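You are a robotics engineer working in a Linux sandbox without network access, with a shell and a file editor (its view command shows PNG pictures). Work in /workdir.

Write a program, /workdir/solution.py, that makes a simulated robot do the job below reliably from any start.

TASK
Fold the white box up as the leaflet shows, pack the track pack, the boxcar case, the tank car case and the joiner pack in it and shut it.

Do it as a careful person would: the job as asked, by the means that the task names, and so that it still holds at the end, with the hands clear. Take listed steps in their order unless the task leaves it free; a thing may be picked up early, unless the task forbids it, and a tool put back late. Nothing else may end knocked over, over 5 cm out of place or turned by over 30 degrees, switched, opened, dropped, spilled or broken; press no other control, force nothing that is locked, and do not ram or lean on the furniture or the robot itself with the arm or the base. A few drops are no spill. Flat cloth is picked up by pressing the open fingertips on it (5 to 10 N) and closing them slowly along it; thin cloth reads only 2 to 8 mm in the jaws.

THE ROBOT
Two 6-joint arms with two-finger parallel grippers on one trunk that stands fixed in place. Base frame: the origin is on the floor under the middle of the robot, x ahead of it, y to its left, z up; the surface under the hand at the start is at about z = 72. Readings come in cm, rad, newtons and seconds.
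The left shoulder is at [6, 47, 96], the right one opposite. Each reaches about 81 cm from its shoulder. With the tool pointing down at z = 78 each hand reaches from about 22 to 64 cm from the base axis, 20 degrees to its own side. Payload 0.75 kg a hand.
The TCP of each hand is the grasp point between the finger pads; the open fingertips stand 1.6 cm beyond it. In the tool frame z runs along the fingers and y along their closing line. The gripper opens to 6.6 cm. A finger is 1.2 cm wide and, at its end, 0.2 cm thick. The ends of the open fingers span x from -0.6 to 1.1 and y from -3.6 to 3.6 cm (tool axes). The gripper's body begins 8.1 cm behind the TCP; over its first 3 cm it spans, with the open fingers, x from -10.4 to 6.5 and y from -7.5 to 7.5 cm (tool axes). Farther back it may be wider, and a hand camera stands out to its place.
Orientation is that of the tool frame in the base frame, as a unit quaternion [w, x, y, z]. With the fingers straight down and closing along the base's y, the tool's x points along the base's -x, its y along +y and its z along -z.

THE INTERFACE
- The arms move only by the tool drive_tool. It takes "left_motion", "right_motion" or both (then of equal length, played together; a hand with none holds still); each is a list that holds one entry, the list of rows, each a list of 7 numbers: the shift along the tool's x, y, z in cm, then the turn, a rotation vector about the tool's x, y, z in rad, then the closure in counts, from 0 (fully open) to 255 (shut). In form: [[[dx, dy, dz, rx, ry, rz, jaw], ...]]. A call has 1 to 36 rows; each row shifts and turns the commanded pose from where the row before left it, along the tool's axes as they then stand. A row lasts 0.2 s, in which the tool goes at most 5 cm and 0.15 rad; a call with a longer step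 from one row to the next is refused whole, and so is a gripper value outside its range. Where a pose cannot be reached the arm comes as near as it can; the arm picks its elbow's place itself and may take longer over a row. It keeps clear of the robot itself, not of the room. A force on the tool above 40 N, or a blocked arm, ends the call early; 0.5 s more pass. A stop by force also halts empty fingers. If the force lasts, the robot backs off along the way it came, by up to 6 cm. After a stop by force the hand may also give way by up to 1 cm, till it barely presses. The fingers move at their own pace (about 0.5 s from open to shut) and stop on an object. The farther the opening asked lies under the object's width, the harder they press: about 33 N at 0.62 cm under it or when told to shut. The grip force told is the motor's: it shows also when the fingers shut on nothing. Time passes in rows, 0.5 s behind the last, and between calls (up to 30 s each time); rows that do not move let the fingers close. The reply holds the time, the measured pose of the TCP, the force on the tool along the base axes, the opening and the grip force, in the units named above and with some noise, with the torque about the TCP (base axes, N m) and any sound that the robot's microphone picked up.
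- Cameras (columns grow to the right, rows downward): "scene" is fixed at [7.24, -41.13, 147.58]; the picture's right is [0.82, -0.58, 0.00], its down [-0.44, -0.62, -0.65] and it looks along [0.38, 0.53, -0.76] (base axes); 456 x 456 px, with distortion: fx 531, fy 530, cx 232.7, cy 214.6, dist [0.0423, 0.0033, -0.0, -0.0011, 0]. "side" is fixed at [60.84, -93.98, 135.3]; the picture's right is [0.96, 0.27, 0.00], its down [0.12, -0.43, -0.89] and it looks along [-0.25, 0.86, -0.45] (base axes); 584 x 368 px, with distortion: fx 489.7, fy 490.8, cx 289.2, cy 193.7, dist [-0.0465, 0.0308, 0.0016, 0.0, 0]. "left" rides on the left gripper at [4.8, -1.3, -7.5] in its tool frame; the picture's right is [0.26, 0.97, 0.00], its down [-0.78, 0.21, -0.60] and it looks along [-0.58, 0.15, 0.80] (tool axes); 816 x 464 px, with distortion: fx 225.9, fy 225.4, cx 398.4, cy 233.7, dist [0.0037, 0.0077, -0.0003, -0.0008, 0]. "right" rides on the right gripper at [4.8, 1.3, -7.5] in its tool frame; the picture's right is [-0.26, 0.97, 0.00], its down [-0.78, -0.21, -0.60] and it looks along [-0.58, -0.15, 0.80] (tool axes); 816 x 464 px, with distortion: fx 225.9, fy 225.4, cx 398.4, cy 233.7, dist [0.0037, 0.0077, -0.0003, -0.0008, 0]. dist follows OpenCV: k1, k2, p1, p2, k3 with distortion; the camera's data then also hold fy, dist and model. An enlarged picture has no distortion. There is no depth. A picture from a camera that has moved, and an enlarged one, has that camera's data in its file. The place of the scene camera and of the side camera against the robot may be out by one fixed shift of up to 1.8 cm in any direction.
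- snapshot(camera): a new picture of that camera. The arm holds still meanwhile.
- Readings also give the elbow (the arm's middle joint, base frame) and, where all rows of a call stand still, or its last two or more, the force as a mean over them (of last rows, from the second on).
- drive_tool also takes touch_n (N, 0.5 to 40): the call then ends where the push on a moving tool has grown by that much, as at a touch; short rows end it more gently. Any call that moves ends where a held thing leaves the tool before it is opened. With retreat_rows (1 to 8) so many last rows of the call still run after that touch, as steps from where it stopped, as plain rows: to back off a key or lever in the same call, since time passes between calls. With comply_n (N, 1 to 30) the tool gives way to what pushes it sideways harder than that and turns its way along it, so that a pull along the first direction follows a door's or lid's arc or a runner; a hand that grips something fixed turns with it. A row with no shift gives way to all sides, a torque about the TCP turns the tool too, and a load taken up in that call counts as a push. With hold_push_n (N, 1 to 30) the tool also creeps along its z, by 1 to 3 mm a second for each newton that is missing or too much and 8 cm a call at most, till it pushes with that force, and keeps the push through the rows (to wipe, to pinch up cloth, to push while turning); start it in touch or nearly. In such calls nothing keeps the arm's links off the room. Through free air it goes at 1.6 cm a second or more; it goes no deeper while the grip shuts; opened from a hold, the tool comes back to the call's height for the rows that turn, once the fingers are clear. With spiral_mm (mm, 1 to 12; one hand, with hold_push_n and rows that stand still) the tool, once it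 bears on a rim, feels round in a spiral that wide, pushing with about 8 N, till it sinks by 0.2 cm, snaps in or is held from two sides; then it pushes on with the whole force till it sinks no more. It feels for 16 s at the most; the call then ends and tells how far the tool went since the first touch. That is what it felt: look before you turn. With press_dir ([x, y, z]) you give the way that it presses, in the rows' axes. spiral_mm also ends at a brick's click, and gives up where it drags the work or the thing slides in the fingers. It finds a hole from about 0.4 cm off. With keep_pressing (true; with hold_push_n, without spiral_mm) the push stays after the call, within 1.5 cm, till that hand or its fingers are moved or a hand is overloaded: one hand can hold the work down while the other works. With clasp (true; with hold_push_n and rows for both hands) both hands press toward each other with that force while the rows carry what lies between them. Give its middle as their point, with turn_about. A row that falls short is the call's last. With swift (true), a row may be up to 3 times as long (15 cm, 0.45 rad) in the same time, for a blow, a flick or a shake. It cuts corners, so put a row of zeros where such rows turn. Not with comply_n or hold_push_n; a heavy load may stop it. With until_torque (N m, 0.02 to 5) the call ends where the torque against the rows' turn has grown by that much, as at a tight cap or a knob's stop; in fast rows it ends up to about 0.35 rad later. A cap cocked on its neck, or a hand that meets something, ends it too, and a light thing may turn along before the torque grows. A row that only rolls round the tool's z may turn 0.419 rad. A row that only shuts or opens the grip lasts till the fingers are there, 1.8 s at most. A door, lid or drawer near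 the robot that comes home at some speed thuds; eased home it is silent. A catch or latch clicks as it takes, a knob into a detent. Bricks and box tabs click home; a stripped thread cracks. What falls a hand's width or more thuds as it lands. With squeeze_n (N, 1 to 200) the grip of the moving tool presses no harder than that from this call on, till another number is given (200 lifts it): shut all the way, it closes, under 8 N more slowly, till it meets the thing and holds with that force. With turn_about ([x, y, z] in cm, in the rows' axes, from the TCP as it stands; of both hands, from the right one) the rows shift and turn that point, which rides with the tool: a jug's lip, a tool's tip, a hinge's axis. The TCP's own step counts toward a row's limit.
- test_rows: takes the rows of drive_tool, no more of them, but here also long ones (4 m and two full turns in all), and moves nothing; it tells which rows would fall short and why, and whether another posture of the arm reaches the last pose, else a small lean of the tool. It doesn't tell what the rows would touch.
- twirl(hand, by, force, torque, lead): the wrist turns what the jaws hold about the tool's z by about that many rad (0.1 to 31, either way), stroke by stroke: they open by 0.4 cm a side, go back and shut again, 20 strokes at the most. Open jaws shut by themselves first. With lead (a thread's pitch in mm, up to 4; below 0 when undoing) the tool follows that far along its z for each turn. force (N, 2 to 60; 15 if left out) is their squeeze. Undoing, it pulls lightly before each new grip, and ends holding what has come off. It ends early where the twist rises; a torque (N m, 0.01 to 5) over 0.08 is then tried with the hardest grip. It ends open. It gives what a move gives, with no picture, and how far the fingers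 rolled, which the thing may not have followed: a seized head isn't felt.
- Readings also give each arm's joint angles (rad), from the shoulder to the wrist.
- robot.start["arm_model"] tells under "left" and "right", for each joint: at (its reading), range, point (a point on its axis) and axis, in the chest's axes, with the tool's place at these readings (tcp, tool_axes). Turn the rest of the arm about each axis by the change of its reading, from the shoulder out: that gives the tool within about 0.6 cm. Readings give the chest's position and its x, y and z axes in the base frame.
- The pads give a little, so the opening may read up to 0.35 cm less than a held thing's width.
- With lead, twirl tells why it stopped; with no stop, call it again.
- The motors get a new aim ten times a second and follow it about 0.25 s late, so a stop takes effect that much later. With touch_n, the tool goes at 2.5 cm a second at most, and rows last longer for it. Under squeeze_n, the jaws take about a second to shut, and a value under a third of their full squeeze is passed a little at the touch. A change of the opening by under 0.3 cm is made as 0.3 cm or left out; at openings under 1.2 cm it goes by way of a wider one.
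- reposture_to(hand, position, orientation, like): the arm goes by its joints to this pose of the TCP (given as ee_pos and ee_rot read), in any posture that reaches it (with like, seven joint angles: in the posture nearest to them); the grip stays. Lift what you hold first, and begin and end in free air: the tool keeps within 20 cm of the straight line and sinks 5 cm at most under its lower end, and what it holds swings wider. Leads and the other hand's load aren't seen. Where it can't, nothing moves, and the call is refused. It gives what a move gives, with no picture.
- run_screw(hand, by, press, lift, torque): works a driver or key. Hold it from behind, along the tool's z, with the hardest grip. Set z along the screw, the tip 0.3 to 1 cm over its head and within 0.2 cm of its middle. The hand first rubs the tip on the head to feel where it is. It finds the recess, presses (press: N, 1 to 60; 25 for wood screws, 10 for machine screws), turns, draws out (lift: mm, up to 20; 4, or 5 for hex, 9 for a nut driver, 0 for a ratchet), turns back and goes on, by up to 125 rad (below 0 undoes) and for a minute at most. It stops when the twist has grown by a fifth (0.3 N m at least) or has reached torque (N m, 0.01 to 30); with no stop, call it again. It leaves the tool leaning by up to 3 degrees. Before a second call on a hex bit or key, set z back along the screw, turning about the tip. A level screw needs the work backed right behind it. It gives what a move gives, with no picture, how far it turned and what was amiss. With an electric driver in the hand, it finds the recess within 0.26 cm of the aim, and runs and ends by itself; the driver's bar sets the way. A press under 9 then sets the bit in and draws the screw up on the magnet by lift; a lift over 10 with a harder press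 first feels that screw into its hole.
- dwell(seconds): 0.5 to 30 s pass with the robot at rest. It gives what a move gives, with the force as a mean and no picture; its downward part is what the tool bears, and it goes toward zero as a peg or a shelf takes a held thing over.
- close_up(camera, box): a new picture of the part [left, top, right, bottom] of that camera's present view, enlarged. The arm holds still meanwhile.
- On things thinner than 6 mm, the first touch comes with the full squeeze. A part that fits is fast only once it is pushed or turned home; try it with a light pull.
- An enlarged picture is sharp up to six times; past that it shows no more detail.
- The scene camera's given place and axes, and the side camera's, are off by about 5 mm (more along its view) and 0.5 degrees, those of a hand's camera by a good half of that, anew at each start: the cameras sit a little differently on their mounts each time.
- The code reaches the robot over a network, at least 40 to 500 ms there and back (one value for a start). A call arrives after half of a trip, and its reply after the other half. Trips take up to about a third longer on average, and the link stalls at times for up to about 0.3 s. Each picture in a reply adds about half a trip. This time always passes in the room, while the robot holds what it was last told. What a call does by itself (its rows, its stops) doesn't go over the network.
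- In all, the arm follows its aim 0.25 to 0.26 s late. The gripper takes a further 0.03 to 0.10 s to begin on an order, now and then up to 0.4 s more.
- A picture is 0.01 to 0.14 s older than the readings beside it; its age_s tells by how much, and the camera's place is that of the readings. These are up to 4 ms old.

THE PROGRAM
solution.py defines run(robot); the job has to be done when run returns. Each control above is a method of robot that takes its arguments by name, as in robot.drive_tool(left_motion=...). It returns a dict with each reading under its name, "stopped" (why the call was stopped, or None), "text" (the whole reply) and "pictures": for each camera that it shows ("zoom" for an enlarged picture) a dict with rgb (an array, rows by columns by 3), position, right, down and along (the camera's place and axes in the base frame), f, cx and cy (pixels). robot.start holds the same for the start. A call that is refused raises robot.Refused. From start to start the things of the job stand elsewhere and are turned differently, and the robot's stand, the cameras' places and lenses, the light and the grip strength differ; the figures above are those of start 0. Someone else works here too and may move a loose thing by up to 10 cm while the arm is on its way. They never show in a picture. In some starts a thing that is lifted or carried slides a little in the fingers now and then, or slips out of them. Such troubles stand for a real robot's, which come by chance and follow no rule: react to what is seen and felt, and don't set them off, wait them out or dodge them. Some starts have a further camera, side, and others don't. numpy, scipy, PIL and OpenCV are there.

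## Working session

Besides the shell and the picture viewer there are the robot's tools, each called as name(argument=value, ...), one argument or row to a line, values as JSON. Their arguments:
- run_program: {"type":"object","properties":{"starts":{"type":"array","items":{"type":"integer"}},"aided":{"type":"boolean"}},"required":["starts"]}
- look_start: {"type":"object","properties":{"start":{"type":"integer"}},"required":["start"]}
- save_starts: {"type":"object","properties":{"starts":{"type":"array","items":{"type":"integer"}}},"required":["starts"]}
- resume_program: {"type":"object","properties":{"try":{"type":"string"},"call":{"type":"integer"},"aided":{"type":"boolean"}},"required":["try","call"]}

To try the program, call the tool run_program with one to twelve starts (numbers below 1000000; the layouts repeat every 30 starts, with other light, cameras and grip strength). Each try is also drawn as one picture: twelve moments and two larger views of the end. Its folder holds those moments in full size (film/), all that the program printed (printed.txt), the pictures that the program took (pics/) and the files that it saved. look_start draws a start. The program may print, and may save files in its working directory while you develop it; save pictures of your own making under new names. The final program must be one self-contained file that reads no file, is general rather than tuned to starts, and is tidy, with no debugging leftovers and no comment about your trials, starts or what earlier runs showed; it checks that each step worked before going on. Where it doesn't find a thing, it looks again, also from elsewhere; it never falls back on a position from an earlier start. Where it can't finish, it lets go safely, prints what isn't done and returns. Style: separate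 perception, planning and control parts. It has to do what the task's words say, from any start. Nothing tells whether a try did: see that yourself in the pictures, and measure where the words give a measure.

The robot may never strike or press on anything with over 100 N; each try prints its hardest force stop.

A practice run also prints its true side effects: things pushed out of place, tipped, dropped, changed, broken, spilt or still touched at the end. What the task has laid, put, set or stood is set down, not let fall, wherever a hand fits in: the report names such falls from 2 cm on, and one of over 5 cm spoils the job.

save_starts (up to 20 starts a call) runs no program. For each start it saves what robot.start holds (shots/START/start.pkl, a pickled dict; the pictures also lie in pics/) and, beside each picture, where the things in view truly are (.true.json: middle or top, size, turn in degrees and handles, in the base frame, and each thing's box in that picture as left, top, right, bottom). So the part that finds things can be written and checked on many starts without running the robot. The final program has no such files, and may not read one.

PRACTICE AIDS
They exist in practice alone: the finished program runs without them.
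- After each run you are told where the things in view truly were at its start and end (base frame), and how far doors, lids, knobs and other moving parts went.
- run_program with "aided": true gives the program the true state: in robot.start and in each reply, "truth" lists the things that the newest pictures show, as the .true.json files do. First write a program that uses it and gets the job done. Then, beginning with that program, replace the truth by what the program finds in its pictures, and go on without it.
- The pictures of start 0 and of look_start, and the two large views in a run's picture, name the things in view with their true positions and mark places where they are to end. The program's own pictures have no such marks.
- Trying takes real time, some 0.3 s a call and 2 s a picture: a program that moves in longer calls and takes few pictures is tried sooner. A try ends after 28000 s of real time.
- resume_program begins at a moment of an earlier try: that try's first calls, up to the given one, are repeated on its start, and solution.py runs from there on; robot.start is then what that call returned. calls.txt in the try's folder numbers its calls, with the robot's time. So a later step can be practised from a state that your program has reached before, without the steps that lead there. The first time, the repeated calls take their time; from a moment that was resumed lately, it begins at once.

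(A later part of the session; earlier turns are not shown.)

```bash
cd /workdir && sed -n 148,278p dev/f/c_planning.py
```

```text
    inner fingertip, the tool's lean and side tilt, and the opening.
    """

    UNDER = (0, 5.5, -12.5, 2.0, 45, 0, 0), (0, 5.5, -9.9, 2.0, 45, 0, 0)
    RISE = (0, 5, -9, 3, 45, 0, 0), (0.15, 4, -7.5, 4.3, 45, 0, 0), (0.4, 3, -5.5, 6.2, 45, 0, 1.5), (0.7, 1.5, -3, 7.8, 45, 0, 3)
    OVER = ((1, 0, -0.3, 8.6, 45, 0, 4.6), (1, 0, 1.4, 8.3, 45, 0, 4.6), (1, 0, 2.8, 7.3, 45, 0, 4.6),
            (1, 0, 3.5, 5.4, 40, 0.23, 4.7), (1, 0, 3.3, 3.8, 25, 0.55, 3.75), (1, 0, 2.9, 2.4, 10, 0.9, 3.05),
            (1, 0, 2.4, 1.8, 0, 1, 2.5))
    TILT = 16

    def cost(self):
        near = crowding([self.pose(Box(), key) for key in self.RISE + self.OVER], self.pinch.pose(Box()))
        return abs(self.tilt - 22) / 15 + self.pinch.cost + near / 2

    def pose(self, box, key):
        _, u, v, z, lean, side, w = key
        R = leaning(box, lean, side * self.tilt)
        return dict(p=box.at(u, v - 8.45, z) - R[:, 1] * w / 2, R=R, w=w)

    def jaws(self, box, w, z):
        return self.pose(box, (1, 0, w - 0.08, z, 0, 1, w))

    def poses(self, box):
        if self.first:
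            held = [dict(self.pinch.pose(box, 7.5), w=3.0)] + [dict(self.pinch.pose(box, roll=r), w=0.0) for r in (0, self.TILT)]
            return [(self.pinch.arm, held), (self.arm, [self.pose(box, key) for key in self.UNDER])]
        keys = [self.pose(box, key) for key in self.OVER[::2]] + [self.jaws(box, 2.5, 0.9)]
        return [(self.pinch.arm, [dict(self.pinch.pose(box, z), w=3.0) for z in (3.3, 7.5)]), (self.arm, keys)]


class Lid(Way):
    """A way in which the left hand's shut fingertips push the lid from behind."""

    @staticmethod
    def push(box, wall, lid, clear=0.0):
        lean = np.interp(wall + lid, [30, 90, 180], [-62, -50, -25])
        return dict(p=box.but({'back wall': wall, 'lid': lid}).on('lid', 0, 27, -0.2 - clear), R=leaning(box, lean), w=0.0)

    def behind(self, box):
        """Where these fingertips come down, beyond the lid's end."""
        return dict(self.push(box, 0, 0), p=box.at(0, 37, 4.5))


class Scoop(Lid):
    """The right hand pitches the box by its front wall, so that the left one gets under the lid."""

    PITCH = 16

    @property
    def cost(self):
        return abs(self.tilt - 25) / 15

    def clamp(self, box, pitch=0.0, z=2.8):
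        pitched = turn(box.R[:, 0], pitch)
        return dict(p=box.at(0, -8.5) + pitched @ box.R @ [0, 0.3, z], R=pitched @ leaning(box, 0, self.tilt))

    def poses(self, box):
        pushes = [self.behind(box)] + [self.push(box, *key) for key in ((20, 0), (55, 0), (90, 0), (90, 25))]
        clamps = [dict(self.clamp(box, *key), w=2.5) for key in ((0, 7.5), (0, 2.8), (self.PITCH, 2.8))]
        return [(self.left, pushes), (self.right, clamps)]


class Shut(Lid):
    """The left hand lowers the lid and straddles its hinge; the right one bends the tuck flap in and presses.

    `gape` is the lid's angle above the level.
    """

    @property
    def cost(self):
        return self.tilt / 25

    def stop(self, box, v=-8.7, z=3.6):
        return dict(p=box.at(0, v, z), R=leaning(box, 50), w=0.0)

    @staticmethod
    def hinge(box, gape=20):
        shape = box.but({'back wall': 87, 'lid': 93 - gape})
        front, rear = shape.on('lid', 0, 19, -HALF_CARD), shape.on('back wall', 0, 12.05, -HALF_CARD)
        _, v, z = (front - rear) @ box.R
        return dict(p=(front + rear) / 2, R=leaning(box, -np.degrees(np.arctan2(z, -v))), w=np.hypot(v, z))

    def astride(self, box, lean, w):
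        """With the front fingertip where `hinge` has it."""
        goal, R = self.hinge(box), leaning(box, lean)
        return dict(p=goal['p'] - goal['R'][:, 1] * goal['w'] / 2 + R[:, 1] * w / 2, R=R, w=w)

    def vee(self, box, gape, tuck, wall=86.3):
        shape = box.but({'back wall': wall, 'lid': 180 - wall - gape, 'lid flap': tuck})
        top, front = shape.on('lid', 0, 27, -HALF_CARD), shape.on('lid flap', 0, 32.8, -HALF_CARD)
        _, v, z = (top - front) @ box.R
        R = box.R @ turn(X, np.degrees(np.arctan2(z, v))) @ turn(Y, -self.tilt) @ DOWN
        return dict(p=(top + front) / 2, R=R, w=np.hypot(v, z))

    def press(self, box, lean, w, sink=0.0):
        """With the upper fingertip where the last `vee` has it."""
        goal, R = self.vee(box, 11.5, 106), box.R @ turn(X, lean) @ turn(Y, -self.tilt) @ DOWN
        return dict(p=goal['p'] + goal['R'][:, 1] * goal['w'] / 2 - R[:, 1] * w / 2 - sink * Z, R=R, w=w)

    def poses(self, box):
        pushes = [self.push(box, *key) for key in ((30, 0, 2), (90, 0), (90, 40), (90, 74))]
        pushes += [self.astride(box, -8, 0.0), self.astride(box, -8, OPEN), self.hinge(box)]
        tucks = [self.stop(box), self.stop(box, -13.5, 10), backed(self.vee(box, 20, 50), 3.5), self.vee(box, 11.5, 106)]
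        return [(self.left, pushes), (self.right, tucks + [self.press(box, 15, 6.5, 2.3)])]


class Stow(Way):
    """A pack is taken with the fingers leaning along its length, and set down at its spot (u, v, turn) in the box."""

    SPOTS = {'joiner pack': (2.3, 4.0, 0), 'tank car case': (4.7, -2.5, 90), 'boxcar case': (-0.2, -2.5, 90),
             'track pack': (-5.0, 0.0, 90)}
    DEPTH, CARRY = 0.75, 11.5

    @property
    def spot(self):
        return np.array(self.SPOTS[self.name]) * [1, self.mirror, 1]

    @property
    def width(self):
        return PACKS[self.name].size[1 if self.spot[2] else 0]

    @property
    def cost(self):
        swept = abs(self.spot[1] - np.sign(self.lean) * (4.5 * sind(abs(self.lean)) + 2) / cosd(self.lean))
        return abs(self.lean) / 100 + abs(self.roll) / 12 + 9 * (swept > 7.6)

    def take(self, place, base):
        R = turn(Z, place[2] - self.spot[2] + self.half) @ turn(Y, self.roll) @ turn(X, self.lean) @ tool(self.flip * X)
        height = base + max(self.DEPTH, 0.3 + abs(sind(self.roll)) * (self.width + 2) / 2)
        return dict(p=np.r_[place[:2], height], R=R, w=min(OPEN, self.width + 2.2))
```

```bash
cd /workdir && cat dev/f/d_control.py
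```

```text
# ======================================================================================================================
# Control
# ======================================================================================================================

FRICTION = np.array([4.5, 10, 7, 3, 3, 5]) * 1e-3
STIFFNESS = np.array([80.0, 270, 240, 30, 80, 20])
STILL = {}


class Arm:
    """Moves one hand through goals, making up for joint offsets, sag, friction and give.

    A goal is a dict with any of: p and R (pose) or q (joint angles), w (opening), F (force to exert).
    """

    def __init__(self, rig, name):
        self.rig, self.name = rig, name
        self.nominal = Kinematics(rig.reply['arm_model'][name], np.round(rig.reply['chest position']) - TABLE)
        self.eye = Eye(self.nominal, rig.reply['pictures'][name], *self.reading())
        self.w = OPEN
        self.sync()

    @property
    def kin(self):
        return self.eye.kin

    def reading(self):
        R = Rotation.from_quat(np.roll(self.rig.reply[self.name + '_ee_rot'], -1)).as_matrix()
        return np.array(self.rig.reply[self.name + '_ee_pos']) - TABLE + TIP * R[:, 2], R

    def joints(self):
        return self.nominal.inverse(*self.reading())

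    def pose(self):
        return self.kin.forward(self.joints())

    @property
    def width(self):
        return self.rig.reply[self.name + '_grip_width']

    def sync(self):
        """Takes the measured pose as the one aimed at, as the robot does after a stop."""
        self.q, self.command = self.joints(), self.reading()
        self.p, self.R = self.pose()
        self.F, self.lead, self.bias = np.zeros(3), np.zeros(6), np.zeros(6)

    def anchor(self, p):
        """Moves to a point close by with an absolute command, from which the rows' steps count."""
        self.sync()
        self.q, self.p = self.solve(p, self.R), p
        self.command = tip, R = self.aim(self.q, self.F)
        self.rig.call('reposture_to', hand=self.name, position=(tip - TIP * R[:, 2] + TABLE).tolist(),
                      orientation=np.roll(Rotation.from_matrix(R).as_quat(), 1).tolist())

    def solve(self, p, R):
        q = self.kin.inverse(p, R)
        if self.kin.margin(q) < -0.03:
            raise Trouble(f'the {self.name} hand cannot reach {np.round(p, 1)}')
        return q

    def aim(self, q, force):
        """The pose to command so that the joints truly come to `q` while the fingertips exert `force`."""
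        p, R, points, axes = self.kin.chain(q)
        upper, fore, hand = unit(points[2] - points[1]), unit(points[3] - points[2]), R[:, 2]
        levers = np.array([0 * hand, 18 * upper + 6 * fore + 3 * hand, 11 * fore + hand, 7 * hand, 6 * hand, 0 * hand])
        sag = (np.cross(levers, -Z) * axes).sum(1) * 1e-3
        give = np.cross(axes, p - points) @ force / 100 / STIFFNESS
        return self.nominal.forward(q - sag + give + self.lead + self.bias)

    def row_count(self, goal, step, swing):
        if 'q' in goal:
            change = np.abs(goal['q'] - self.q)
            return max(change[:3].sum() * 60 / step, change[3:].sum() / swing / 1.5)
        return max(np.linalg.norm(goal.get('p', self.p) - self.p) / step,
                   np.linalg.norm(rotvec(self.R.T @ goal.get('R', self.R))) / swing,
                   np.linalg.norm(goal.get('F', self.F) - self.F) / 10)

    def aims(self, goal, count):
        """The commanded poses and openings that lead to a goal in `count` even steps."""
        p, R = self.kin.forward(goal['q']) if 'q' in goal else (goal.get('p', self.p), goal.get('R', self.R))
        w, force, twist = goal.get('w', self.w), goal.get('F', self.F), rotvec(self.R.T @ R)
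        start, aims = self.q, []
        for t in np.arange(1, count + 1) / count:
            if 'q' in goal:
                q = start + (goal['q'] - start) * t
            else:
                q = self.solve(self.p + (p - self.p) * t, self.R @ rotation(twist * t))
            if np.abs(q - self.q).max() > 1:
                raise Trouble(f'the {self.name} wrist would have to flip')
            self.lead, self.q = np.clip(self.lead + 3 * (q - self.q), -FRICTION, FRICTION), q
            aims.append((*self.aim(q, self.F + (force - self.F) * t), self.w + (w - self.w) * t))
        self.p, self.R, self.w, self.F = p, R, w, force
        return aims

    def encode(self, aims):
        rows = []
        for p, R, w in aims:
            (p0, R0), self.command = self.command, (p, R)
            shift = R0.T @ (p - TIP * R[:, 2] - p0 + TIP * R0[:, 2])
            rows.append(np.r_[shift, rotvec(R0.T @ R), np.clip(255 * (1 - w / OPEN), 0, 255)].tolist())
        return [rows]

    def go(self, *goals, **options):
        self.rig.play(*[{self: goal} for goal in goals], **options)

    def settle(self, rounds=2, tolerance=0.1):
        """Works off what the joints' friction has left of the way."""
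        for _ in range(rounds):
            if np.linalg.norm(self.pose()[0] - self.p) < tolerance:
                return
            error = self.q - self.joints()
            lead = np.sign(error) * FRICTION
            off = np.abs(error) > 1e-3 * np.array([1, 1, 1, 2, 2, 4])
            gain = np.where(np.abs(lead - self.lead) < 0.5 * FRICTION, 0.9, 0.4)
            self.bias, self.lead = self.bias + off * gain * error, np.where(off, lead, self.lead)
            self.go(STILL)

    def travel(self, goals):
        self.bias = np.zeros(6)
        self.go(*goals, STILL, STILL, step=4, swing=0.13)

    def hand(self):
        return self.p + hand_points(self.w) @ self.R.T

    def look(self):
        return View(self.rig.call('snapshot', camera=self.name)['pictures'][self.name], self.eye, self.width)


class Rig:
    """Both arms, and the line to the robot."""

    def __init__(self, robot):
        self.robot, self.reply = robot, robot.start
        self.left, self.right = self.arms = Arm(self, 'left'), Arm(self, 'right')
        self.clicks = 0

    def call(self, name, **arguments):
        try:
            reply = getattr(self.robot, name)(**arguments)
        except self.robot.Refused as refusal:
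            raise Trouble(str(refusal)) from None
        if 't' in reply:
            self.reply = reply
            self.clicks += ''.join(re.findall('heard.*', reply['text'])).count('click')
        return reply

    def wait(self, seconds):
        self.call('dwell', seconds=seconds)

    def play(self, *stages, step=3.0, swing=0.1, **options):
        """Plays stages, each a dict of arm to goal, with at most `step` cm and `swing` rad a row."""
        aims = {arm: [] for arm in self.arms if any(arm in stage for stage in stages)}
        before = {arm: dict(vars(arm)) for arm in aims}
        try:
            for stage in stages:
                count = max(1, *(int(np.ceil(arm.row_count(stage.get(arm, STILL), step, swing) - 1e-6)) for arm in aims))
                for arm in aims:
                    aims[arm] += arm.aims(stage.get(arm, STILL), count)
        except Trouble:
            for arm in aims:
                vars(arm).update(before[arm])
            raise
        self.send(aims, options)

    def send(self, aims, options):
        while any(aims.values()):
            aims = self.split(aims)
            reply = self.call('drive_tool', **{arm.name + '_motion': arm.encode(aims[arm][:36]) for arm in aims},
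                              **options)
            done = 36
            if reply['stopped'] and 'left the tool' in reply['stopped']:
                done = min(int(re.search(r'row (\d+)', reply['stopped'])[1]), max(map(len, aims.values())) - 1)
                for arm in self.arms:
                    arm.command = arm.reading()
            elif reply['stopped'] or 'out of reach' in reply['text']:
                for arm in self.arms:
                    arm.sync()
                raise Trouble(reply['stopped'] or 'a pose was out of reach')
            aims = {arm: rest[done:] for arm, rest in aims.items()}

    @staticmethod
    def split(aims):
        """Cuts steps that are too long for one row."""
        rows, last = {arm: [] for arm in aims}, {arm: arm.command for arm in aims}
        for targets in zip(*aims.values()):
            moves = {arm: (p - last[arm][0], rotvec(last[arm][1].T @ R), w) for arm, (p, R, w) in zip(aims, targets)}
            count = 1 + int(max(max(np.linalg.norm(d) / 4.6, np.linalg.norm(r) / 0.145) for d, r, _ in moves.values()))
            for arm, (shift, twist, w) in moves.items():
                p, R = last[arm]
                rows[arm] += [(p + shift * t, R @ rotation(twist * t), w) for t in np.arange(1, count + 1) / count]
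                last[arm] = rows[arm][-1][:2]
        return rows
```

```bash
cd /workdir && sed -n 1,290p dev/f/e_job.py
```

```text
# ======================================================================================================================
# The job
# ======================================================================================================================

PRESS = 20
GAP = 0.55


def springback(angle):
    """Where a crease comes to rest after it was bent this far."""
    return max(0.0, 0.58 * (angle - 12))


class Bench:
    """Knows where everything is, and gets hands and box to where the steps need them."""

    def __init__(self, robot):
        self.rig = Rig(robot)
        self.left, self.right = self.arms = self.rig.arms
        self.ways = Repertoire(*self.arms)
        self.box = self.room = None
        self.views, self.doubts, self.samples, self.lookouts = [], (), {}, {}

    def other(self, arm):
        return self.right if arm is self.left else self.left

    def travel(self, arm, goal):
        arm.travel(route(self.room, self.box, arm, goal, self.other(arm).hand()))

    def park(self, arm):
        goal = dict(p=np.array([29.0, 47.0 if arm is self.left else -36.0, 25.0]), R=DOWN, w=OPEN)
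        if np.linalg.norm(arm.p - goal['p']) > 3:
            self.travel(arm, goal)

    def looks(self, arm, goals):
        views = []
        for goal in goals:
            self.travel(arm, goal)
            views.append(arm.look())
        return views

    def first_looks(self, shift):
        views = []
        for x, ys, spins in ((36, (30, -20), (0, 0)), (40, (25, -22), (-90, 90)), (40, (42, -5), (70, -70))):
            goals = {arm: dict(q=arm.solve(np.array([x, y, 24.0]) + shift, turn(Z, spin) @ DOWN), w=OPEN)
                     for arm, y, spin in zip(self.arms, ys, spins)}
            self.rig.play(goals, STILL, STILL, step=4, swing=0.13)
            views += [arm.look() for arm in self.arms]
        self.samples = dict(zip(self.arms, views))
        return views

    def survey(self, attempt):
        """Finds the flat blank, and calibrates both arms on it. Then maps what stands around it."""
        eyes = [arm.eye for arm in self.arms]
        views = self.first_looks(np.array([-3.0, 4.0, 1.0]) * (0, 1, -1)[attempt % 3])
        box, matches = find_blank(views)
        matches = [edges for edges in matches if edges.convincing()]
        if len(matches) < 2:
            raise Trouble('the flat box is not to be seen')
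        self.box = calibrate(box, matches, eyes, (8, 3, 1, 1))
        self.map_room(views)
        for arm in self.arms:
            self.park(self.other(arm))
            for goal in self.lookouts[arm].varied(self.box, self.samples[arm], 8):
                views += self.looks(arm, [goal])
                matches += [edges for edges in [align(self.box, views[-1])] if edges.convincing()]
                self.box = calibrate(self.box, matches, eyes, (3, 1))
        for reach in (3, 2):
            matches = [Edges(self.box, view).match(reach) for view in views]
            self.box = calibrate(self.box, matches, eyes, (0.7,))
        if any(sum(edges.convincing() for edges in matches if edges.view.eye is eye) < 7 for eye in eyes):
            raise Trouble('the views of the flat box do not agree')
        self.map_room(views)

    def map_room(self, views):
        for arm in self.arms:
            balance(arm.eye, self.box, views)
            arm.p, arm.R = arm.kin.forward(arm.q)
        self.room = Room(*find_table(views, self.box), find_leaflet(views, self.box))
        for name, slab in {'board': BOARD, **PACKS}.items():
            base = 0 if slab is BOARD else BOARD.size[2]
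            place, clearness = slab.find(views, base)
            if clearness > 0.2:
                self.room.slabs[name] = place, base
        self.lookouts = {arm: Lookouts(arm, self.room) for arm in self.arms}

    def expect(self, angles, *doubts):
        """Notes the angles that a move should leave, and the creases (dicts of name to range) to be looked at after it."""
        self.box, self.doubts = self.box.but(angles), doubts

    def observe(self, arm):
        """Looks at the box till its place and the creases in doubt are known."""
        names, views, spots = [name for ranges in self.doubts for name in ranges], [], []
        for attempt in range(3):
            goals = self.lookouts[arm].telling(self.box, names, self.samples[arm], self.other(arm).hand(), spots)
            views, spots = views + self.looks(arm, goals), spots + [goal['p'] for goal in goals]
            for wide in False, True:
                box = track(self.box, views, self.doubts, wide)
                evidence = Evidence(box, views)
                if evidence.share() > 0.6 - 0.05 * attempt and all(map(evidence.confirms, names)):
                    self.box, self.views, self.doubts = box, views, ()
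                    return
        raise Trouble('the box does not look as expected')

    def approach(self, arm, goal):
        """Goes to a pose above the work, and makes sure that the box is still where it was seen."""
        self.travel(arm, goal)
        seen = self.box
        if Evidence(seen, [arm.look()]).share() > 0.5:
            return
        self.observe(arm)
        if np.abs((self.box.place - seen.place) * [1, 1, 0.3]).max() > 0.6:
            raise Trouble('the box is no longer where it was')
        self.travel(arm, goal)

    def arrange(self, *needs, near=None):
        """Moves the box if it must be, so that each need can be met. Gives the best way for each."""
        for _ in range(4):
            if near is None and min(self.room.best(ways, self.box) for ways in needs) > 0.9:
                break
            place = self.room.site(self.box, needs, self.ways.movers(self.box), near)
            if np.allclose(place, self.box.place):
                break
            self.shift(place)
            near = None
        return [self.room.choose(ways, self.box) for ways in needs]

    def shift(self, place):
        ends = np.array([self.box.place, place])
        way = max(self.ways.movers(self.box), key=lambda way: self.room.fitness(way, self.box, ends).min())
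        arm, path = way.arm, [self.box.moved(ends[0] + (ends[1] - ends[0]) * t) for t in steps(0, 1, 0.25)]
        self.park(self.other(arm))
        if isinstance(way, Drag):
            self.approach(arm, way.pose(self.box, 6))
            arm.go(way.pose(self.box, 1.5), STILL)
            arm.settle()
            arm.go(dict(way.pose(self.box), F=-10 * Z), step=0.7)
            self.box = path[-1]
            arm.go(*map(way.pose, path), STILL, step=1.2)
            arm.go(dict(way.pose(self.box, 2), F=0 * Z))
        else:
            self.pinch(way)
            self.box = path[-1]
            arm.go(*[way.pose(box, 3.4) for box in path], STILL, STILL, step=1.5, swing=0.06)
            arm.settle()
            self.let_go(arm, 4.5)
        self.observe(arm)

    def pinch(self, way):
        arm = way.arm
        self.approach(arm, dict(backed(way.pose(self.box), 4.2), w=3.0))
        arm.settle()
        arm.go(way.pose(self.box), step=1)
        arm.go(dict(w=0), STILL, squeeze_n=200)

    @staticmethod
    def let_go(arm, distance, w=2.5):
        arm.go(dict(w=w), STILL, dict(p=arm.p - distance * arm.R[:, 2], F=0 * Z), step=1.5)

    def withdraw(self):
        """Opens the jaws a little and draws both hands back from whatever they are at."""
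        for arm in self.arms:
            for distance in (7, 4, 2):
                try:
                    if arm.p[2] < 20:
                        self.let_go(arm, distance, min(OPEN, max(arm.width, 1) + 1))
                    break
                except Trouble:
                    continue


class Job(Bench):
    def stance(self, way):
        """How far the outer fingertip stands beyond the flap's edge, and the tool's roll."""
        p, R = way.arm.pose()
        return way.out @ (p - way.crease) + way.arm.width / 2 - way.length, np.degrees(np.arcsin(R[:, 2] @ way.out))

    def catch(self, way, lean=-1.3):
        """Stands the open jaws astride a flat flap and closes them on its edge; gives the roll that they end at."""
        arm, p = way.arm, way.crease + way.out * (way.length + GAP - OPEN / 2)
        arm.go(dict(p=p + 0.8 * Z, R=way.tool(-3), w=OPEN), STILL, STILL)
        arm.settle()
        for landing in range(3):
            arm.go(dict(p=p, F=-PRESS * Z), step=0.5)
            gap = self.stance(way)[0]
            if abs(gap - GAP) < 0.25 or landing == 2:
                break
            p = p + way.out * (GAP - gap)
            arm.go(dict(F=0 * Z), dict(p=p + 0.5 * Z), STILL)
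        arm.go(dict(R=way.tool(lean)), STILL)
        roll, error = lean, lean - self.stance(way)[1]
        if abs(error) > 0.25:
            roll += 1.3 * error
            arm.go(dict(R=way.tool(roll)), STILL)
        sweep = [dict(R=way.tool(roll + 0.3 * k), p=p - way.out * gap / 2 * min(1, k / 4)) for k in range(1, 7)]
        arm.go(*[goal for move in [dict(w=way.length - 0.4), *sweep] for goal in (move, STILL)], squeeze_n=6)
        return roll + 1.8

    def lift_edge(self, way):
        """Raises a flat flap by the friction on its edge, far enough to leave it a little bent. Tells if the edge held."""
        arm, roll = way.arm, self.catch(way)
        w = arm.width
        inside, held = w / 2 - way.out @ (arm.p - way.crease), w > way.length + 0.05
        for top, squeeze in (2.5, 6), (5, 9), (8, 11), (13, 12), (20, 12):
            if held:
                arm.go(*[way.pose(inside, t, w) for t in steps(roll, top, 1.5)], squeeze_n=squeeze)
                roll, held = top, arm.width > way.length - 0.2
        w = max(arm.width, way.length)
        arm.go(*[way.pose(inside, t, w) for t in steps(roll, min(roll, 7), 5)], dict(way.pose(inside, min(roll, 6), w + 0.5), w=w + 0.5),
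               dict(way.pose(inside, 1, OPEN), w=OPEN), dict(way.pose(inside, 1, OPEN, 0.5), F=0 * Z))
        return roll > 8

    def rock(self, way, rest, limit, hold):
        """Rolls the hand over its inner fingertip, which bends a flap further; from half way up, shuts it to `limit`."""
        arm, length = way.arm, way.length
        inside, start = min(OPEN - 0.45 - length * cosd(rest), length - 0.45), min(2.0, rest - 5)
        height = length * sind(rest - start) - inside * sind(start)

        def lead(roll):
            return np.degrees(np.arcsin(min(1, (height + inside * sind(roll)) / length, sind(rest + (90 - rest) * roll / 46))))

        def span(roll):
            return inside * cosd(roll) + length * cosd(lead(roll))

        def gripping(roll):
            return dict(way.pose(inside, roll, span(roll)), w=span(roll) - np.interp(lead(roll), [45, 65], [0.9, 0.1]))

        tilt = max([10] + [roll for roll in range(10, 47) if roll + lead(roll) <= limit])
        top = tilt + lead(tilt)
        arm.go(dict(way.pose(inside, start, OPEN, 0.6), w=OPEN), STILL, STILL, step=2)
        arm.settle(tolerance=0.12)
        arm.go(dict(way.pose(inside, start, OPEN), F=-PRESS * Z), step=0.5)
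        arm.go(dict(gripping(start), w=span(start)), gripping(start), STILL, STILL, squeeze_n=9)
        arm.go(*map(gripping, steps(start, tilt, 3.5)))
        if hold and rest > 45:
            narrowest = inside * (cosd(tilt) - sind(tilt) * np.tan(np.radians(limit - 90 - tilt)))
            folds, top = [dict(way.pose(inside, tilt, w), w=w) for w in steps(span(tilt), max(0.3, narrowest), 0.35)], limit
            arm.go(*folds, STILL, STILL, squeeze_n=200)
            self.rig.wait(hold)
            arm.go(*folds[::-2])
        back = [roll for roll in steps(tilt, start, 5) if roll + lead(roll) > springback(top) + 12] or [tilt]
        loose = span(back[-1]) + 0.7
        arm.go(*map(gripping, back), dict(way.pose(inside, back[-1], loose), w=loose), dict(way.pose(inside, 1, OPEN), w=OPEN),
               dict(way.pose(inside, 1, OPEN, 0.6), F=0 * Z))
        return springback(top)

    def raise_flap(self, name, least, limit, hold=0):
        """Bends a flap that lies on the table, again and again, till it stays up at `least` or more."""
        for _ in range(14):
            rest = self.box[name]
            if rest >= least:
                return
            way, = self.arrange(self.ways.straddles(name))
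            self.park(self.other(way.arm))
            self.approach(way.arm, dict(way.aim(self.box).pose(1, 0, OPEN, 7), w=OPEN))
            way.aim(self.box)
            self.expect({}, {name: FLAPS[name]})
            if rest < 4.5:
                expected = 6 * any(self.lift_edge(way) for _ in range(3))
            else:
                expected = self.rock(way, rest, limit + 2 * max(0, least + 3 - rest) * (rest > 78), hold)
            ears = [{ear: (-45, 12)} for ear in PANELS if PANELS[ear][0] == name and expected > 70]
            self.expect({name: expected}, {name: (max(-3, rest - 15), expected + 24)}, *ears)
            self.observe(way.arm)
        raise Trouble(f'the {name} does not stay up')

    def raise_sides(self):
        for name in 'right side', 'left side':
            self.raise_flap(name, 85, 152, 10)

    def twist(self, way, top):
        """Swings an ear to `top` and keeps it there a while, with the box pinned to the table."""
        arm, pin, rest = way.arm, way.pin, self.box[way.name]
        self.approach(arm, dict(way.pose(self.box, rest, 7.5), w=3.0))
        box = self.box
        arm.settle()
        arm.go(way.pose(box, rest), step=1)
        self.travel(pin.arm, lifted(pin.pose(box), 1.5))
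        pin.arm.settle()
        pin.arm.go(dict(pin.pose(box), F=-10 * Z), step=0.7)
        self.expect({way.name: 90}, {way.name: FLAPS[way.name]})
        arm.go(dict(w=0), STILL, squeeze_n=200)
        arm.go(*[way.pose(box, angle) for angle in steps(rest, top, 7.5)], STILL, STILL, swing=0.14)
        self.rig.wait(4)
        arm.go(*[way.pose(box, angle) for angle in steps(top, 92, 7.5)], dict(w=2.5), STILL, way.pose(box, 92, 7.5), swing=0.14)
        pin.arm.go(dict(F=0 * Z), backed(pin.pose(box), 6))
        self.park(pin.arm)

    def fold_ears(self):
        for side, end in itertools.product((1, -1), (-1, 1)):
```

```bash
cd /workdir && sed -n 290,550p dev/f/e_job.py
```

```text
        for side, end in itertools.product((1, -1), (-1, 1)):
            ways, tries = self.ways.twists(side, end), 0
            while not 85 < (rest := self.box[ways[0].name]) < 99:
                if (tries := tries + 1) > 3:
                    raise Trouble(f'the {ways[0].name} does not stay in')
                self.park(self.right)
                way, = self.arrange(ways)
                self.twist(way, 80 if rest > 95 else 154 + 4 * tries)
                self.observe(way.arm)

    def latch(self, way, box):
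        """Squeezes the doubled wall and drags its inner half down, till both tabs have clicked into their slots."""
        arm, clicks = way.arm, self.rig.clicks
        arm.settle(3)
        for w, z in (1.8, 1.6), (1.3, 1.3), (0.95, 1.0), (0.6, 0.7):
            arm.go(way.jaws(box, w, z), STILL, STILL, step=0.3)
        arm.go(dict(w=0), STILL, STILL)
        for squeeze in 12, 20, 200, 12, 20, 200:
            arm.go(dict(w=1.0), STILL, way.jaws(box, 1.0, 2.0), STILL, STILL, step=0.5)
            arm.go(dict(w=0), STILL, STILL, squeeze_n=squeeze)
            arm.go(dict(p=arm.p - Z, F=-15 * Z), STILL, STILL, dict(F=0 * Z), step=0.3)
            if self.rig.clicks >= clicks + 2:
                return True
        return False

    def fold_front(self):
        shut = {'front wall': 90, 'wall top': 90, 'inner wall': 90}
        end = self.room.site(self.box.but(shut), [self.ways.curls(False)], self.ways.movers(self.box))
        pinch = self.room.choose(self.ways.curls(False), self.box.moved(end)).pinch
        self.arrange(self.ways.curls(True, [pinch]), near=end)
        way = self.room.choose(self.ways.curls(False, [pinch]), self.box.moved(end))
        self.park(self.right)
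        self.pinch(pinch)
        start = self.box
        self.left.go(pinch.pose(start, roll=way.TILT), STILL, STILL, step=1, swing=0.05)
        self.left.settle()
        self.travel(self.right, way.pose(start, way.UNDER[0]))
        self.right.settle()
        self.right.go(way.pose(start, way.UNDER[1]), STILL, STILL, step=0.7)
        self.right.settle()
        path = [(start.moved(start.place + (end - start.place) * key[0]), key) for key in way.RISE + way.OVER]
        self.box = start.moved(end)
        self.expect(shut, {'front wall': (0, 105)}, {'wall top': (0, 105), 'inner wall': (0, 105)})
        self.rig.play(*[{self.left: pinch.pose(box), self.right: way.pose(box, key)} for box, key in path], STILL, STILL,
                      step=0.7, swing=0.06)
        clicked = self.latch(way, self.box)
        self.let_go(self.right, 9)
        self.let_go(self.left, 5)
        self.park(self.right)
        if clicked:
            self.expect({}, {'front wall': (30, 105)})
        self.observe(self.left)
        if not clicked or self.box['front wall'] < 80:
            raise Trouble('the front wall did not latch')

    def crease_lid(self):
        for name in 'right lid wing', 'left lid wing':
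            self.raise_flap(name, 92, 165, 8)
        self.raise_flap('lid flap', 42, 104)

    def raise_back(self):
        if self.box['back wall'] > 25:
            return
        way, = self.arrange(self.ways.scoops())
        left, right = self.arms
        self.park(left)
        self.approach(right, dict(way.clamp(self.box, z=7.5), w=2.5))
        box = self.box
        right.settle()
        right.go(way.clamp(box), step=1)
        right.settle()
        right.go(dict(w=0), STILL, squeeze_n=200)
        self.travel(left, way.behind(box))
        left.settle()
        right.go(way.clamp(box, way.PITCH), STILL, STILL, swing=0.05)
        left.go(dict(p=box.at(0, 26.5, 4.5)), step=1.5)
        self.expect({'back wall': 37, 'lid': 8}, {'back wall': (0, 70), 'lid': (-5, 35)})
        self.rig.play(*[{left: way.push(box, wall, 0), right: way.clamp(box, way.PITCH * share)}
                        for wall, share in ((20, 1), (30, 1), (40, 0.5), (50, 0))], step=1.5)
        rise = [way.push(box, wall, 0) for wall in steps(50, 90, 5)] + [way.push(box, 90, lid) for lid in steps(0, 25, 5)]
        left.go(*rise, step=1.5)
        self.rig.wait(6)
        left.go(*rise[::-1], *[way.push(box, wall, 0) for wall in steps(55, 20, 5)], way.behind(box), step=1.5)
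        self.let_go(right, 6)
        self.park(right)
        self.observe(left)
        if self.box['back wall'] <= 25:
            raise Trouble('the back wall does not stay up')

    def find_pack(self, name):
        """Looks for a pack where it was last seen, then all over the table. Notes its place and what it rests on."""
        for attempt in range(3):
            known = self.room.slabs.get(name) or self.room.slabs.get('board')
            centre = known[0][:2] if known and attempt < 2 else (np.array([42, 0]) + self.box.place[:2]) / 2
            arm, spread = self.left if centre[1] > 8 else self.right, (5, 14, 24)[attempt]
            points = grid(*(c + np.linspace(-spread, spread, 5) for c in centre), [2])
            self.park(self.other(arm))
            views = self.looks(arm, self.lookouts[arm].over(points, self.box, self.samples[arm], self.other(arm).hand(), 2 + attempt))
            if self.spot_pack(name, views):
                return
        raise Trouble(f'the {name} is not to be seen')

    def spot_pack(self, name, views, near=None):
        place, clearness = PACKS[name].find(views, 0.3, near)
        inside = (np.abs(self.box.local(place * [1, 1, 0])) < 8.5).all()
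        board = self.room.slabs.get('board')
        on_board = board and (np.abs(Box(*board[0]).local(place * [1, 1, 0])[:2]) < BOARD.size[:2] / 2).all()
        base = 2 * HALF_CARD if inside else BOARD.size[2] if on_board else 0.0
        place, clearness = PACKS[name].find(views, base, place)
        if clearness > 0.3:
            self.room.slabs[name] = place, base
        return clearness > 0.3

    def packed(self, name):
        if name not in self.room.slabs:
            return False
        place, base = self.room.slabs[name]
        corners = self.box.local(placed(PACKS[name].rim(base), place[None])[0])
        return (np.abs(corners[:, :2]) < [8.7, 8.0]).all()

    def takeable(self, name, mirror):
        """Of the ways to stow a pack that can take it from where it lies, the easiest one for each grasp."""
        rated = sorted(((self.room.rate_take(way), k, way) for k, way in enumerate(self.ways.stows(name, mirror))))
        return list({(way.arm, way.lean, way.flip): way for rating, _, way in rated if rating > 0}.values())

    def stow(self, name):
        if not (ways := self.takeable(name, 1)):
            raise Trouble(f'no hand can reach the {name}')
        self.arrange(ways)
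        way = max(ways, key=lambda way: min(self.room.rate_take(way), self.room.fitness(way, self.box)))
        arm, (place, base) = way.arm, self.room.slabs[name]
        self.park(self.other(arm))
        self.travel(arm, lifted(way.take(place, base), 6))
        if not self.spot_pack(name, [arm.look()], place) or np.linalg.norm(self.room.slabs[name][0][:2] - place[:2]) > 1.5:
            raise Trouble(f'the {name} is no longer where it was')
        take, put = way.take(*self.room.slabs[name]), way.put(self.box)
        arm.go(lifted(take, 2.5), STILL)
        arm.settle()
        arm.go(lifted(take, 0.3), STILL, step=1)
        arm.settle()
        arm.go(take, dict(w=0), STILL, STILL, squeeze_n=22)
        del take['w']
        for goals in [lifted(take, 1.5)], [lifted(take, way.CARRY), dict(q=arm.solve(lifted(put, way.CARRY)['p'], put['R']))], [lifted(put, 6)]:
            if abs(arm.width - way.width + 0.15) > 0.5:
                raise Trouble(f'the {name} is not in the jaws')
            arm.go(*goals, STILL, step=2.5)
        arm.settle()
        arm.go(lifted(put, 0.6), STILL, step=1.2)
        arm.settle()
        arm.go(lifted(put, -0.1), STILL, step=0.4)
        self.room.slabs[name] = np.r_[put['p'][:2], self.box['yaw'] + way.spot[2]], 2 * HALF_CARD
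        arm.go(dict(w=way.width + 0.8), STILL)
        arm.go(backed(put, 3), lifted(backed(put, 3), 6), step=2)
        self.observe(arm)
        if not self.spot_pack(name, self.views, self.room.slabs[name][0]):
            self.find_pack(name)
        if not self.packed(name):
            raise Trouble(f'the {name} is not in the box')
        del self.room.slabs[name]
        self.stowed.add(name)

    def pack(self):
        for name in PACKS:
            if name not in self.stowed:
                self.find_pack(name)
                self.stow(name)

    def lower_lid(self, way, box):
        left, right = self.arms
        self.travel(left, way.behind(box))
        left.go(way.push(box, min(20, box['back wall'] - 12), 0), *[way.push(box, wall, 0) for wall in steps(20, 90, 5)], STILL, step=1.5)
        left.go(*[way.push(box, 90, lid) for lid in steps(0, 48, 4)], STILL, step=1.5)
        left.go(*[way.push(box, 90, lid) for lid in steps(48, 74, 4)], STILL, step=1)
        left.go(way.astride(box, -8, 0), STILL, step=0.8)
        left.go(way.astride(box, -8, 6.55), STILL, step=0.4)
        left.go(way.astride(box, -20, 6.55), way.astride(box, -30, 6.55), swing=0.05)
        left.go(way.hinge(box), STILL, STILL, step=0.4)
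        left.settle()

    def tuck_in(self, way, box):
        left, right = self.arms
        touch = way.vee(box, 20, box['lid flap'])
        right.go(way.stop(box, -12.5, 5.5), way.stop(box, -13.5, 10), backed(touch, 3.5), backed(touch, 1.5), STILL, STILL)
        right.settle()
        right.go(touch, STILL, step=0.5)
        for gape, tuck in (20, 72), (20, 90), (19, 110), (15, 110), (11.5, 106):
            right.go(way.vee(box, gape, tuck), STILL, STILL, step=0.3)
            right.settle()
        right.go(way.press(box, 20, 4.6), way.press(box, 15, 6.5), STILL, step=0.5, swing=0.06)
        right.go(way.press(box, 15, 6.5, 2.2), dict(F=-5 * Z), STILL, STILL, step=0.4)
        self.rig.wait(10)
        left.go(dict(p=left.p - 5 * left.R[:, 2]), step=0.7)
        right.go(dict(F=0 * Z), dict(p=right.p + 3 * Z), step=0.4)

    def shut(self):
        way, = self.arrange(self.ways.shuts())
        self.park(self.left)
        self.approach(self.right, way.stop(self.box, -12.5, 7.5))
        box = self.box
        self.right.go(way.stop(box, -10.5, 4.5), STILL)
        self.right.settle()
        self.right.go(way.stop(box), step=0.7)
        self.right.settle()
        self.expect({'back wall': 60, 'lid': 40}, {'back wall': (30, 90), 'lid': (5, 100)})
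        self.lower_lid(way, box)
        self.tuck_in(way, box)
        self.expect({'back wall': 88, 'lid': 93}, *self.doubts)
        self.park(self.right)
        self.observe(self.left)
        if self.box['back wall'] + self.box['lid'] < 174:
            raise Trouble('the lid does not stay shut')

    def look_afresh(self):
        """After trouble: hands off, and nothing is taken for granted about the box's place."""
        self.withdraw()
        self.park(self.right)
        self.observe(self.left)

    def work(self):
        """Does the steps in their order, each till it has worked. Gives the names of those that are left undone."""
        todo = {'raise the side walls': self.raise_sides, 'fold the ears in': self.fold_ears,
                'latch the front wall': self.fold_front, 'crease the wings and the tuck flap': self.crease_lid,
                'raise the back wall': self.raise_back, 'pack the box': self.pack, 'shut the lid': self.shut}
        self.stowed = set()
        for arm in self.arms:
            arm.anchor(arm.p + Z)
        for attempt in range(4):
            try:
                self.survey(attempt)
                break
            except Trouble as trouble:
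                print('Surveying:', trouble)
        else:
            return list(todo)
        for name, step in list(todo.items()):
            for attempt in range(6):
                try:
                    if attempt:
                        self.look_afresh()
                    step()
                    del todo[name]
                    break
                except Trouble as trouble:
                    print(f'Trying to {name}: {trouble}')
            else:
                break
        return list(todo)


def run(robot):
    job = Job(robot)
    undone = job.work()
    job.withdraw()
    print('Not done: ' + ', '.join(undone) if undone else 'The box is folded, packed and shut.')
```

```bash
cd /workdir && sed -n 1,270p dev/f/b_perception.py
```

```text
# ======================================================================================================================
# Perception
# ======================================================================================================================

FINGER = np.array([(0.9, 0, 0), (-0.2, 0, 0), (0.9, 0.25, 0), (-0.2, 0.25, 0), (2.6, 0.2, -7.2), (-2.4, 0.2, -7.2),
                   (-3, 0.2, -9.5), (2.8, 3.0, -6.0), (1.8, 6, -7.2), (-2.6, 8, -9)])
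PLACE = ('x', 'y', 'yaw')
FLAPS = {name: (-45 if 'ear' in name else -3, 120) for name in PANELS if name not in ('floor', 'wall top', 'inner wall')}


class Eye:
    """A hand camera, and what it has taught about its arm.

    The values: six joint offsets, the shift (3) and lean (2) of the arm's base, the shift (3) and turn (3) of the camera.
    """

    SPREAD = np.r_[np.radians([2, 2, 2, 3, 3, 3]), [0.2] * 3, np.radians([0.3] * 2), [0.3] * 3, np.radians([0.4] * 3)]

    def __init__(self, nominal, picture, p, R):
        position, axes = self.told(picture)
        self.nominal, self.mount = nominal, (R.T @ (position - p), R.T @ axes)
        self.grey = np.full(3, 128.0)
        self.learn(0 * self.SPREAD)

    def learn(self, values):
        self.values, self.kin = values, self.nominal.skewed(values[:6], values[6:9], values[9:11])
        self.seat = self.mount[0] + values[11:14], rotation(values[14:]) @ self.mount[1]

    @staticmethod
    def told(picture):
        axes = np.stack([picture['right'], picture['down'], picture['along']], 1)
        return picture['position'] - TABLE, Rotation.from_matrix(axes).as_matrix()

    def joints(self, picture):
        """The joint angles at which a picture was taken."""
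        position, axes = self.told(picture)
        R = axes @ self.mount[1].T
        return self.nominal.inverse(position - R @ self.mount[0], R)

    def camera(self, q):
        p, R = self.kin.forward(q)
        return p + R @ self.seat[0], R @ self.seat[1]


class View:
    """One picture of a hand camera: its log brightness, its warmth of colour and where the fingers hide it."""

    def __init__(self, picture, eye, width):
        self.picture, self.eye, self.q = picture, eye, eye.joints(picture)
        self.rgb = cv2.GaussianBlur(picture['rgb'].astype(np.float32), (0, 0), 0.8)
        self.light = np.log(self.rgb.mean(2) + 5)
        self.warmth = cv2.GaussianBlur(np.log((self.rgb[..., 0] + 15) / (self.rgb[..., 2] + 15)), (0, 0), 1.0)
        self.broad = cv2.GaussianBlur(self.light, (0, 0), 2.0)
        hidden = np.zeros(self.light.shape, np.uint8)
        for side in (1, -1):
            pixels = self.project((FINGER + [0, width / 2, 0]) * [1, side, 1], eye.seat)
            cv2.fillConvexPoly(hidden, cv2.convexHull(pixels.clip(-3000, 3000).astype(np.int32)), 1)
        self.fingers = cv2.dilate(hidden, np.ones((13, 13), np.uint8)) > 0
        self.free = ~self.fingers & (cv2.erode(self.light, np.ones((3, 3), np.uint8)) > np.log(50))
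        self.free[[0, -1]] = self.free[:, [0, -1]] = False
        self.shake = np.zeros(6)

    def camera(self, shake=None):
        (position, axes), shake = self.eye.camera(self.q), self.shake if shake is None else shake
        return position + shake[:3], rotation(shake[3:]) @ axes

    def project(self, points, camera):
        d, lens = (points - camera[0]) @ camera[1], self.picture
        depth = np.maximum(d[..., 2], 0.01)
        x, y = np.clip(d[..., 0] / depth, -9, 9), np.clip(d[..., 1] / depth, -9, 9)
        k1, k2, p1, p2, k3 = lens.get('dist', np.zeros(5))
        r2 = np.minimum(x * x + y * y, 6)
        gain = 1 + r2 * (k1 + r2 * (k2 + r2 * k3))
        return np.stack([lens['cx'] + lens['f'] * (x * gain + 2 * p1 * x * y + p2 * (r2 + 2 * x * x)),
                         lens['cy'] + lens.get('fy', lens['f']) * (y * gain + p1 * (r2 + 2 * y * y) + 2 * p2 * x * y)], -1)

    @staticmethod
    def pick(image, pixels):
        """The image's values at the nearest pixels."""
        height, width = image.shape[:2]
        return image[(pixels[..., 1] + 0.5).clip(0, height - 1).astype(int), (pixels[..., 0] + 0.5).clip(0, width - 1).astype(int)]

    @staticmethod
    def blend(image, pixels):
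        """The image's values between pixels, for a two-dimensional array of them."""
        if not pixels.size:
            return np.zeros(pixels.shape[:2])
        return cv2.remap(image, pixels.astype(np.float32), None, cv2.INTER_LINEAR, borderMode=cv2.BORDER_REPLICATE)


def border_samples(spacing=0.6):
    """Points along every panel's border: the panel's number, the point and the way out of the panel."""
    samples = []
    for number, (_, _, _, outline) in enumerate(PANELS.values()):
        corners = np.c_[outline, np.zeros(len(outline))]
        sense = np.sign(np.cross(corners, np.roll(corners, -1, 0))[:, 2].sum())
        for a, b in zip(corners, np.roll(corners, -1, 0)):
            count = int(np.linalg.norm(b - a) / spacing)
            samples += [(number, a + (b - a) * (i + 0.5) / count, sense * cross(unit(b - a), Z)) for i in range(count)]
    return [np.array(column) for column in zip(*samples)]


def panel_map():
    """The flat blank as a raster of panel numbers, 20 cells to the cm, with its origin in the middle."""
    cells = np.full((1600, 1600), 255, np.uint8)
    for number, (_, _, _, outline) in enumerate(PANELS.values()):
        cv2.fillPoly(cells, [np.round(np.array(outline) * 20 + 800).astype(np.int32)], number)
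    return cells


BORDER_PANEL, BORDER_POINT, BORDER_OUT = border_samples()
PANEL_MAP = panel_map()
RIM = View.pick(PANEL_MAP, (BORDER_POINT + 0.9 * BORDER_OUT)[:, :2] * 20 + 800) == 255


def frames(box):
    return [np.array(column) for column in zip(*map(box.frame, PANELS))]


def cast(box, origin, points):
    """For each panel and each ray from `origin` through a point: how far beyond that point they meet, or inf."""
    R, t = frames(box)
    start, end = np.einsum('ki,kij->kj', origin - t, R)[:, None], (points - t[:, None]) @ R
    share = start[..., 2] / (start[..., 2] - end[..., 2] + 1e-9)
    met = View.pick(PANEL_MAP, (start + share[..., None] * (end - start))[..., :2] * 20 + 800)
    hit = (met == np.arange(len(PANELS))[:, None]) & (share > 0)
    return np.where(hit, (share - 1) * np.linalg.norm(points - origin, axis=1), np.inf)


def border(box, local=BORDER_POINT, panel=BORDER_PANEL):
    R, t = frames(box)
    return t[panel] + np.einsum('nij,nj->ni', R[panel], local)


def family(names):
    """Which points of the border belong to these panels or to those that hang on them."""
    members = set(names)
    for name, (parent, *_) in PANELS.items():
        members |= {name} if parent in members else set()
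    return np.array([name in members for name in PANELS])[BORDER_PANEL]


def buried(box):
    """Which points of the border lie inside the doubled front wall or under the shut lid."""
    names = [name for name in ('right front ear', 'left front ear') if min(box[name], box['wall top']) > 60]
    if box['back wall'] + box['lid'] > 170:
        names += ['right back ear', 'left back ear', 'right lid wing', 'left lid wing', 'lid flap']
    return family(names)


class Edges:
    """The points of the box's borders that should show as edges in a view.

    A cut edge that is turned to the camera shows as a thin brown line (`cut`). Other edges show as steps: `sign` is 1
    where the card should be lighter than what lies beyond it, -1 where darker and 0 where that is open. Hollow creases
    show too softly to be of use. Distances across an edge count in grains: a pixel from afar, a millimetre from near.
    """

    def __init__(self, box, view, anywhere=False):
        camera, (R, t) = view.camera(), frames(box)
        face = np.sign(((camera[0] - t) * R[..., 2]).sum(1))
        normals, out = R[..., 2] * face[:, None], np.einsum('nij,nj->ni', R[BORDER_PANEL], BORDER_OUT)
        normal, sight = normals[BORDER_PANEL], camera[0] - border(box)
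        distance = np.linalg.norm(sight, axis=1)
        sight, along = sight / distance[:, None], np.cross(out, normal)
        facing, cut = (normal * sight).sum(1), RIM & ((out * sight).sum(1) > 0.3) & (np.abs(normal[:, 2]) < 0.9)
        local = BORDER_POINT + HALF_CARD * (np.where(RIM, 0.6 * ~cut, 1) * face[BORDER_PANEL])[:, None] * Z
        local += HALF_CARD * ~RIM[:, None] * BORDER_OUT
        points, outward = border(box, local), np.cross(sight, along)
        outward *= np.sign((outward * out).sum(1, keepdims=True)) / np.linalg.norm(outward, axis=1, keepdims=True)
        shown = (anywhere | view.pick(view.free, view.project(points, camera))) & ~buried(box)
        index = np.flatnonzero(shown & ((facing > 0.12) | cut))
        behind = cast(box, camera[0], (points + 0.3 * outward)[index])
        beyond, gap = normals[behind.argmin(0)], behind.min(0, initial=np.inf)
        hollow = (gap < 1.5) & ((beyond * out[index]).sum(1) < 0.5)
        keep = (cast(box, camera[0], (points - 0.1 * outward)[index]).min(0, initial=np.inf) > -0.5) & (gap > -0.5)
        keep &= cut[index] | np.isinf(gap) | ~hollow & ((normal[index] * beyond).sum(1) < cosd(30))
        step = (normal[index, 2] - np.where(np.isinf(gap), 0.1, beyond[:, 2]))[keep]
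        self.view, self.index, self.sign = view, index[keep], np.sign(step) * (np.abs(step) > 0.45)
        self.local, self.out, self.cut, points = (a[self.index] for a in (local, outward, cut, points))
        self.pixels = view.project(points, camera)
        self.along = view.project(points + 0.2 * along[self.index], camera) - self.pixels
        length = np.linalg.norm(self.along, axis=1) + 1e-9
        across = self.along[:, ::-1] * [1, -1] / length[:, None]
        ahead = ((view.project(points + 0.05 * self.out, camera) - self.pixels) * across).sum(1)
        self.across, self.weight = across * np.where(ahead < 0, -1, 1)[:, None], np.minimum(0.75 * length, 1)
        self.grain = np.hypot(0.8, 0.07 * view.picture['f'] / distance[self.index])

    def points(self, box):
        return border(box, self.local, BORDER_PANEL[self.index])

    def strength(self, offsets):
        """How much like its edge the picture looks at these offsets (half a grain apart) from each point."""
        lines = self.pixels[:, None] + offsets[:, None] * (self.across * self.grain[:, None])[:, None]
        light, warmth = (sum(self.view.blend(image, lines + k * self.along[:, None]) for k in (-1, 0, 1)) / 3
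                         for image in (self.view.light, self.view.warmth))
        free, pale = self.view.pick(self.view.free, lines), light - 1.5 * warmth
        drop = (light + 0.5 * warmth)[:, 2:-6] - (light + 0.5 * warmth)[:, 6:-2]
        step = np.where(self.sign[:, None] == 0, 0.6 * np.abs(drop), self.sign[:, None] * drop)
        line = np.minimum(pale[:, :-8], pale[:, 8:]) - pale[:, 4:-4]
        return np.where(self.cut[:, None], 1.5 * line.clip(0) + 0.3 * np.abs(drop), step) * (free[:, 2:-6] & free[:, 6:-2])

    def match(self, reach):
        """Looks up to `reach` grains to either side of each point for the edge."""
        offsets = np.arange(-reach - 3, reach + 3.1, 0.5)
        strength, offsets = self.strength(offsets), offsets[4:-4]
        peaks = (strength[:, 1:-1] >= strength[:, :-2]) & (strength[:, 1:-1] > strength[:, 2:])
        merit = np.minimum(strength[:, 1:-1], 0.3) * peaks / (1 + (offsets[1:-1] / reach) ** 2)
        rows, best = np.arange(len(strength)), merit.argmax(1) + 1
        a, b, c = (strength[rows, best + k] for k in (-1, 0, 1))
        self.merit, self.offset = merit.max(1), offsets[best] + 0.25 * (a - c) / np.minimum(a - 2 * b + c, -1e-6)
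        self.found = self.merit > 0.05
        self.agreeing = self.found & (np.abs(self.offset) < 1.6)
        return self

    def offsets(self, box, camera):
        """By how many grains the points move across their edges with another box or camera."""
        return ((self.view.project(self.points(box), camera) - self.pixels) * self.across).sum(1) / self.grain

    def errors(self, box, camera):
        return ((self.offsets(box, camera) - self.offset) * np.sqrt(self.weight))[self.found]

    def support(self):
        return (self.weight * (np.minimum(self.merit / 0.12, 1) - 0.4)).sum()

    def convincing(self):
        return self.agreeing.sum() > 25 and self.agreeing.mean() > 0.55


def descend(errors, start, prior, spread, scale, rounds=3):
    """Robust least squares: makes the errors (pixels) small, with the values held to `prior` by their `spread`."""
    x = np.array(start, float)
    e = errors(x)
    J = np.stack([(errors(x + d) - e) * 1000 for d in np.diag(spread) / 1000], 1)
    away = begin = (x - prior) / spread
    for _ in range(2 * rounds):
        weights = 0.3 / (1 + ((e + J @ (away - begin)) / scale) ** 2)
        away = np.linalg.solve(J.T * weights @ J + np.eye(len(x)), J.T * weights @ (J @ begin - e))
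    return prior + away * spread


def flat_outline():
    return BORDER_POINT[RIM][::2], BORDER_OUT[RIM][::2]


def placed(points, places):
    """Points of the box's frame at each of many places."""
    c, s = cosd(places[:, 2:]), sind(places[:, 2:])
    return np.stack([places[:, :1] + c * points[:, 0] - s * points[:, 1], places[:, 1:2] + s * points[:, 0] + c * points[:, 1],
                     points[:, 2] + 0 * c], -1).astype(np.float32)


def contrast(view, image, inner, outer, places):
    """For each place, by how much the image is higher at the inner points than at the outer ones (1 each at most)."""
    camera, image, scores = [part.astype(np.float32) for part in view.camera()], np.where(view.free, image, np.nan), []
    for some in np.array_split(places, len(places) // 1000 + 1):
        a, b = (view.pick(image, view.project(placed(points, some), camera)) for points in (inner, outer))
        scores.append(np.nansum(np.clip(a - b, -1, 1), 1))
    return np.concatenate(scores)


def around(place, span, size):
    return place + grid(*(np.arange(-a, a + b / 2, b) for a, b in zip(span, size)))


def align(box, view):
    """The edges that match once the view has been shifted and turned to fit the box."""
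    for reach in (12, 9, 6, 4, 3, 3):
        edges = Edges(box, view).match(reach)
        view.shake = descend(lambda x: edges.errors(box, view.camera(x)), view.shake, np.zeros(6),
```

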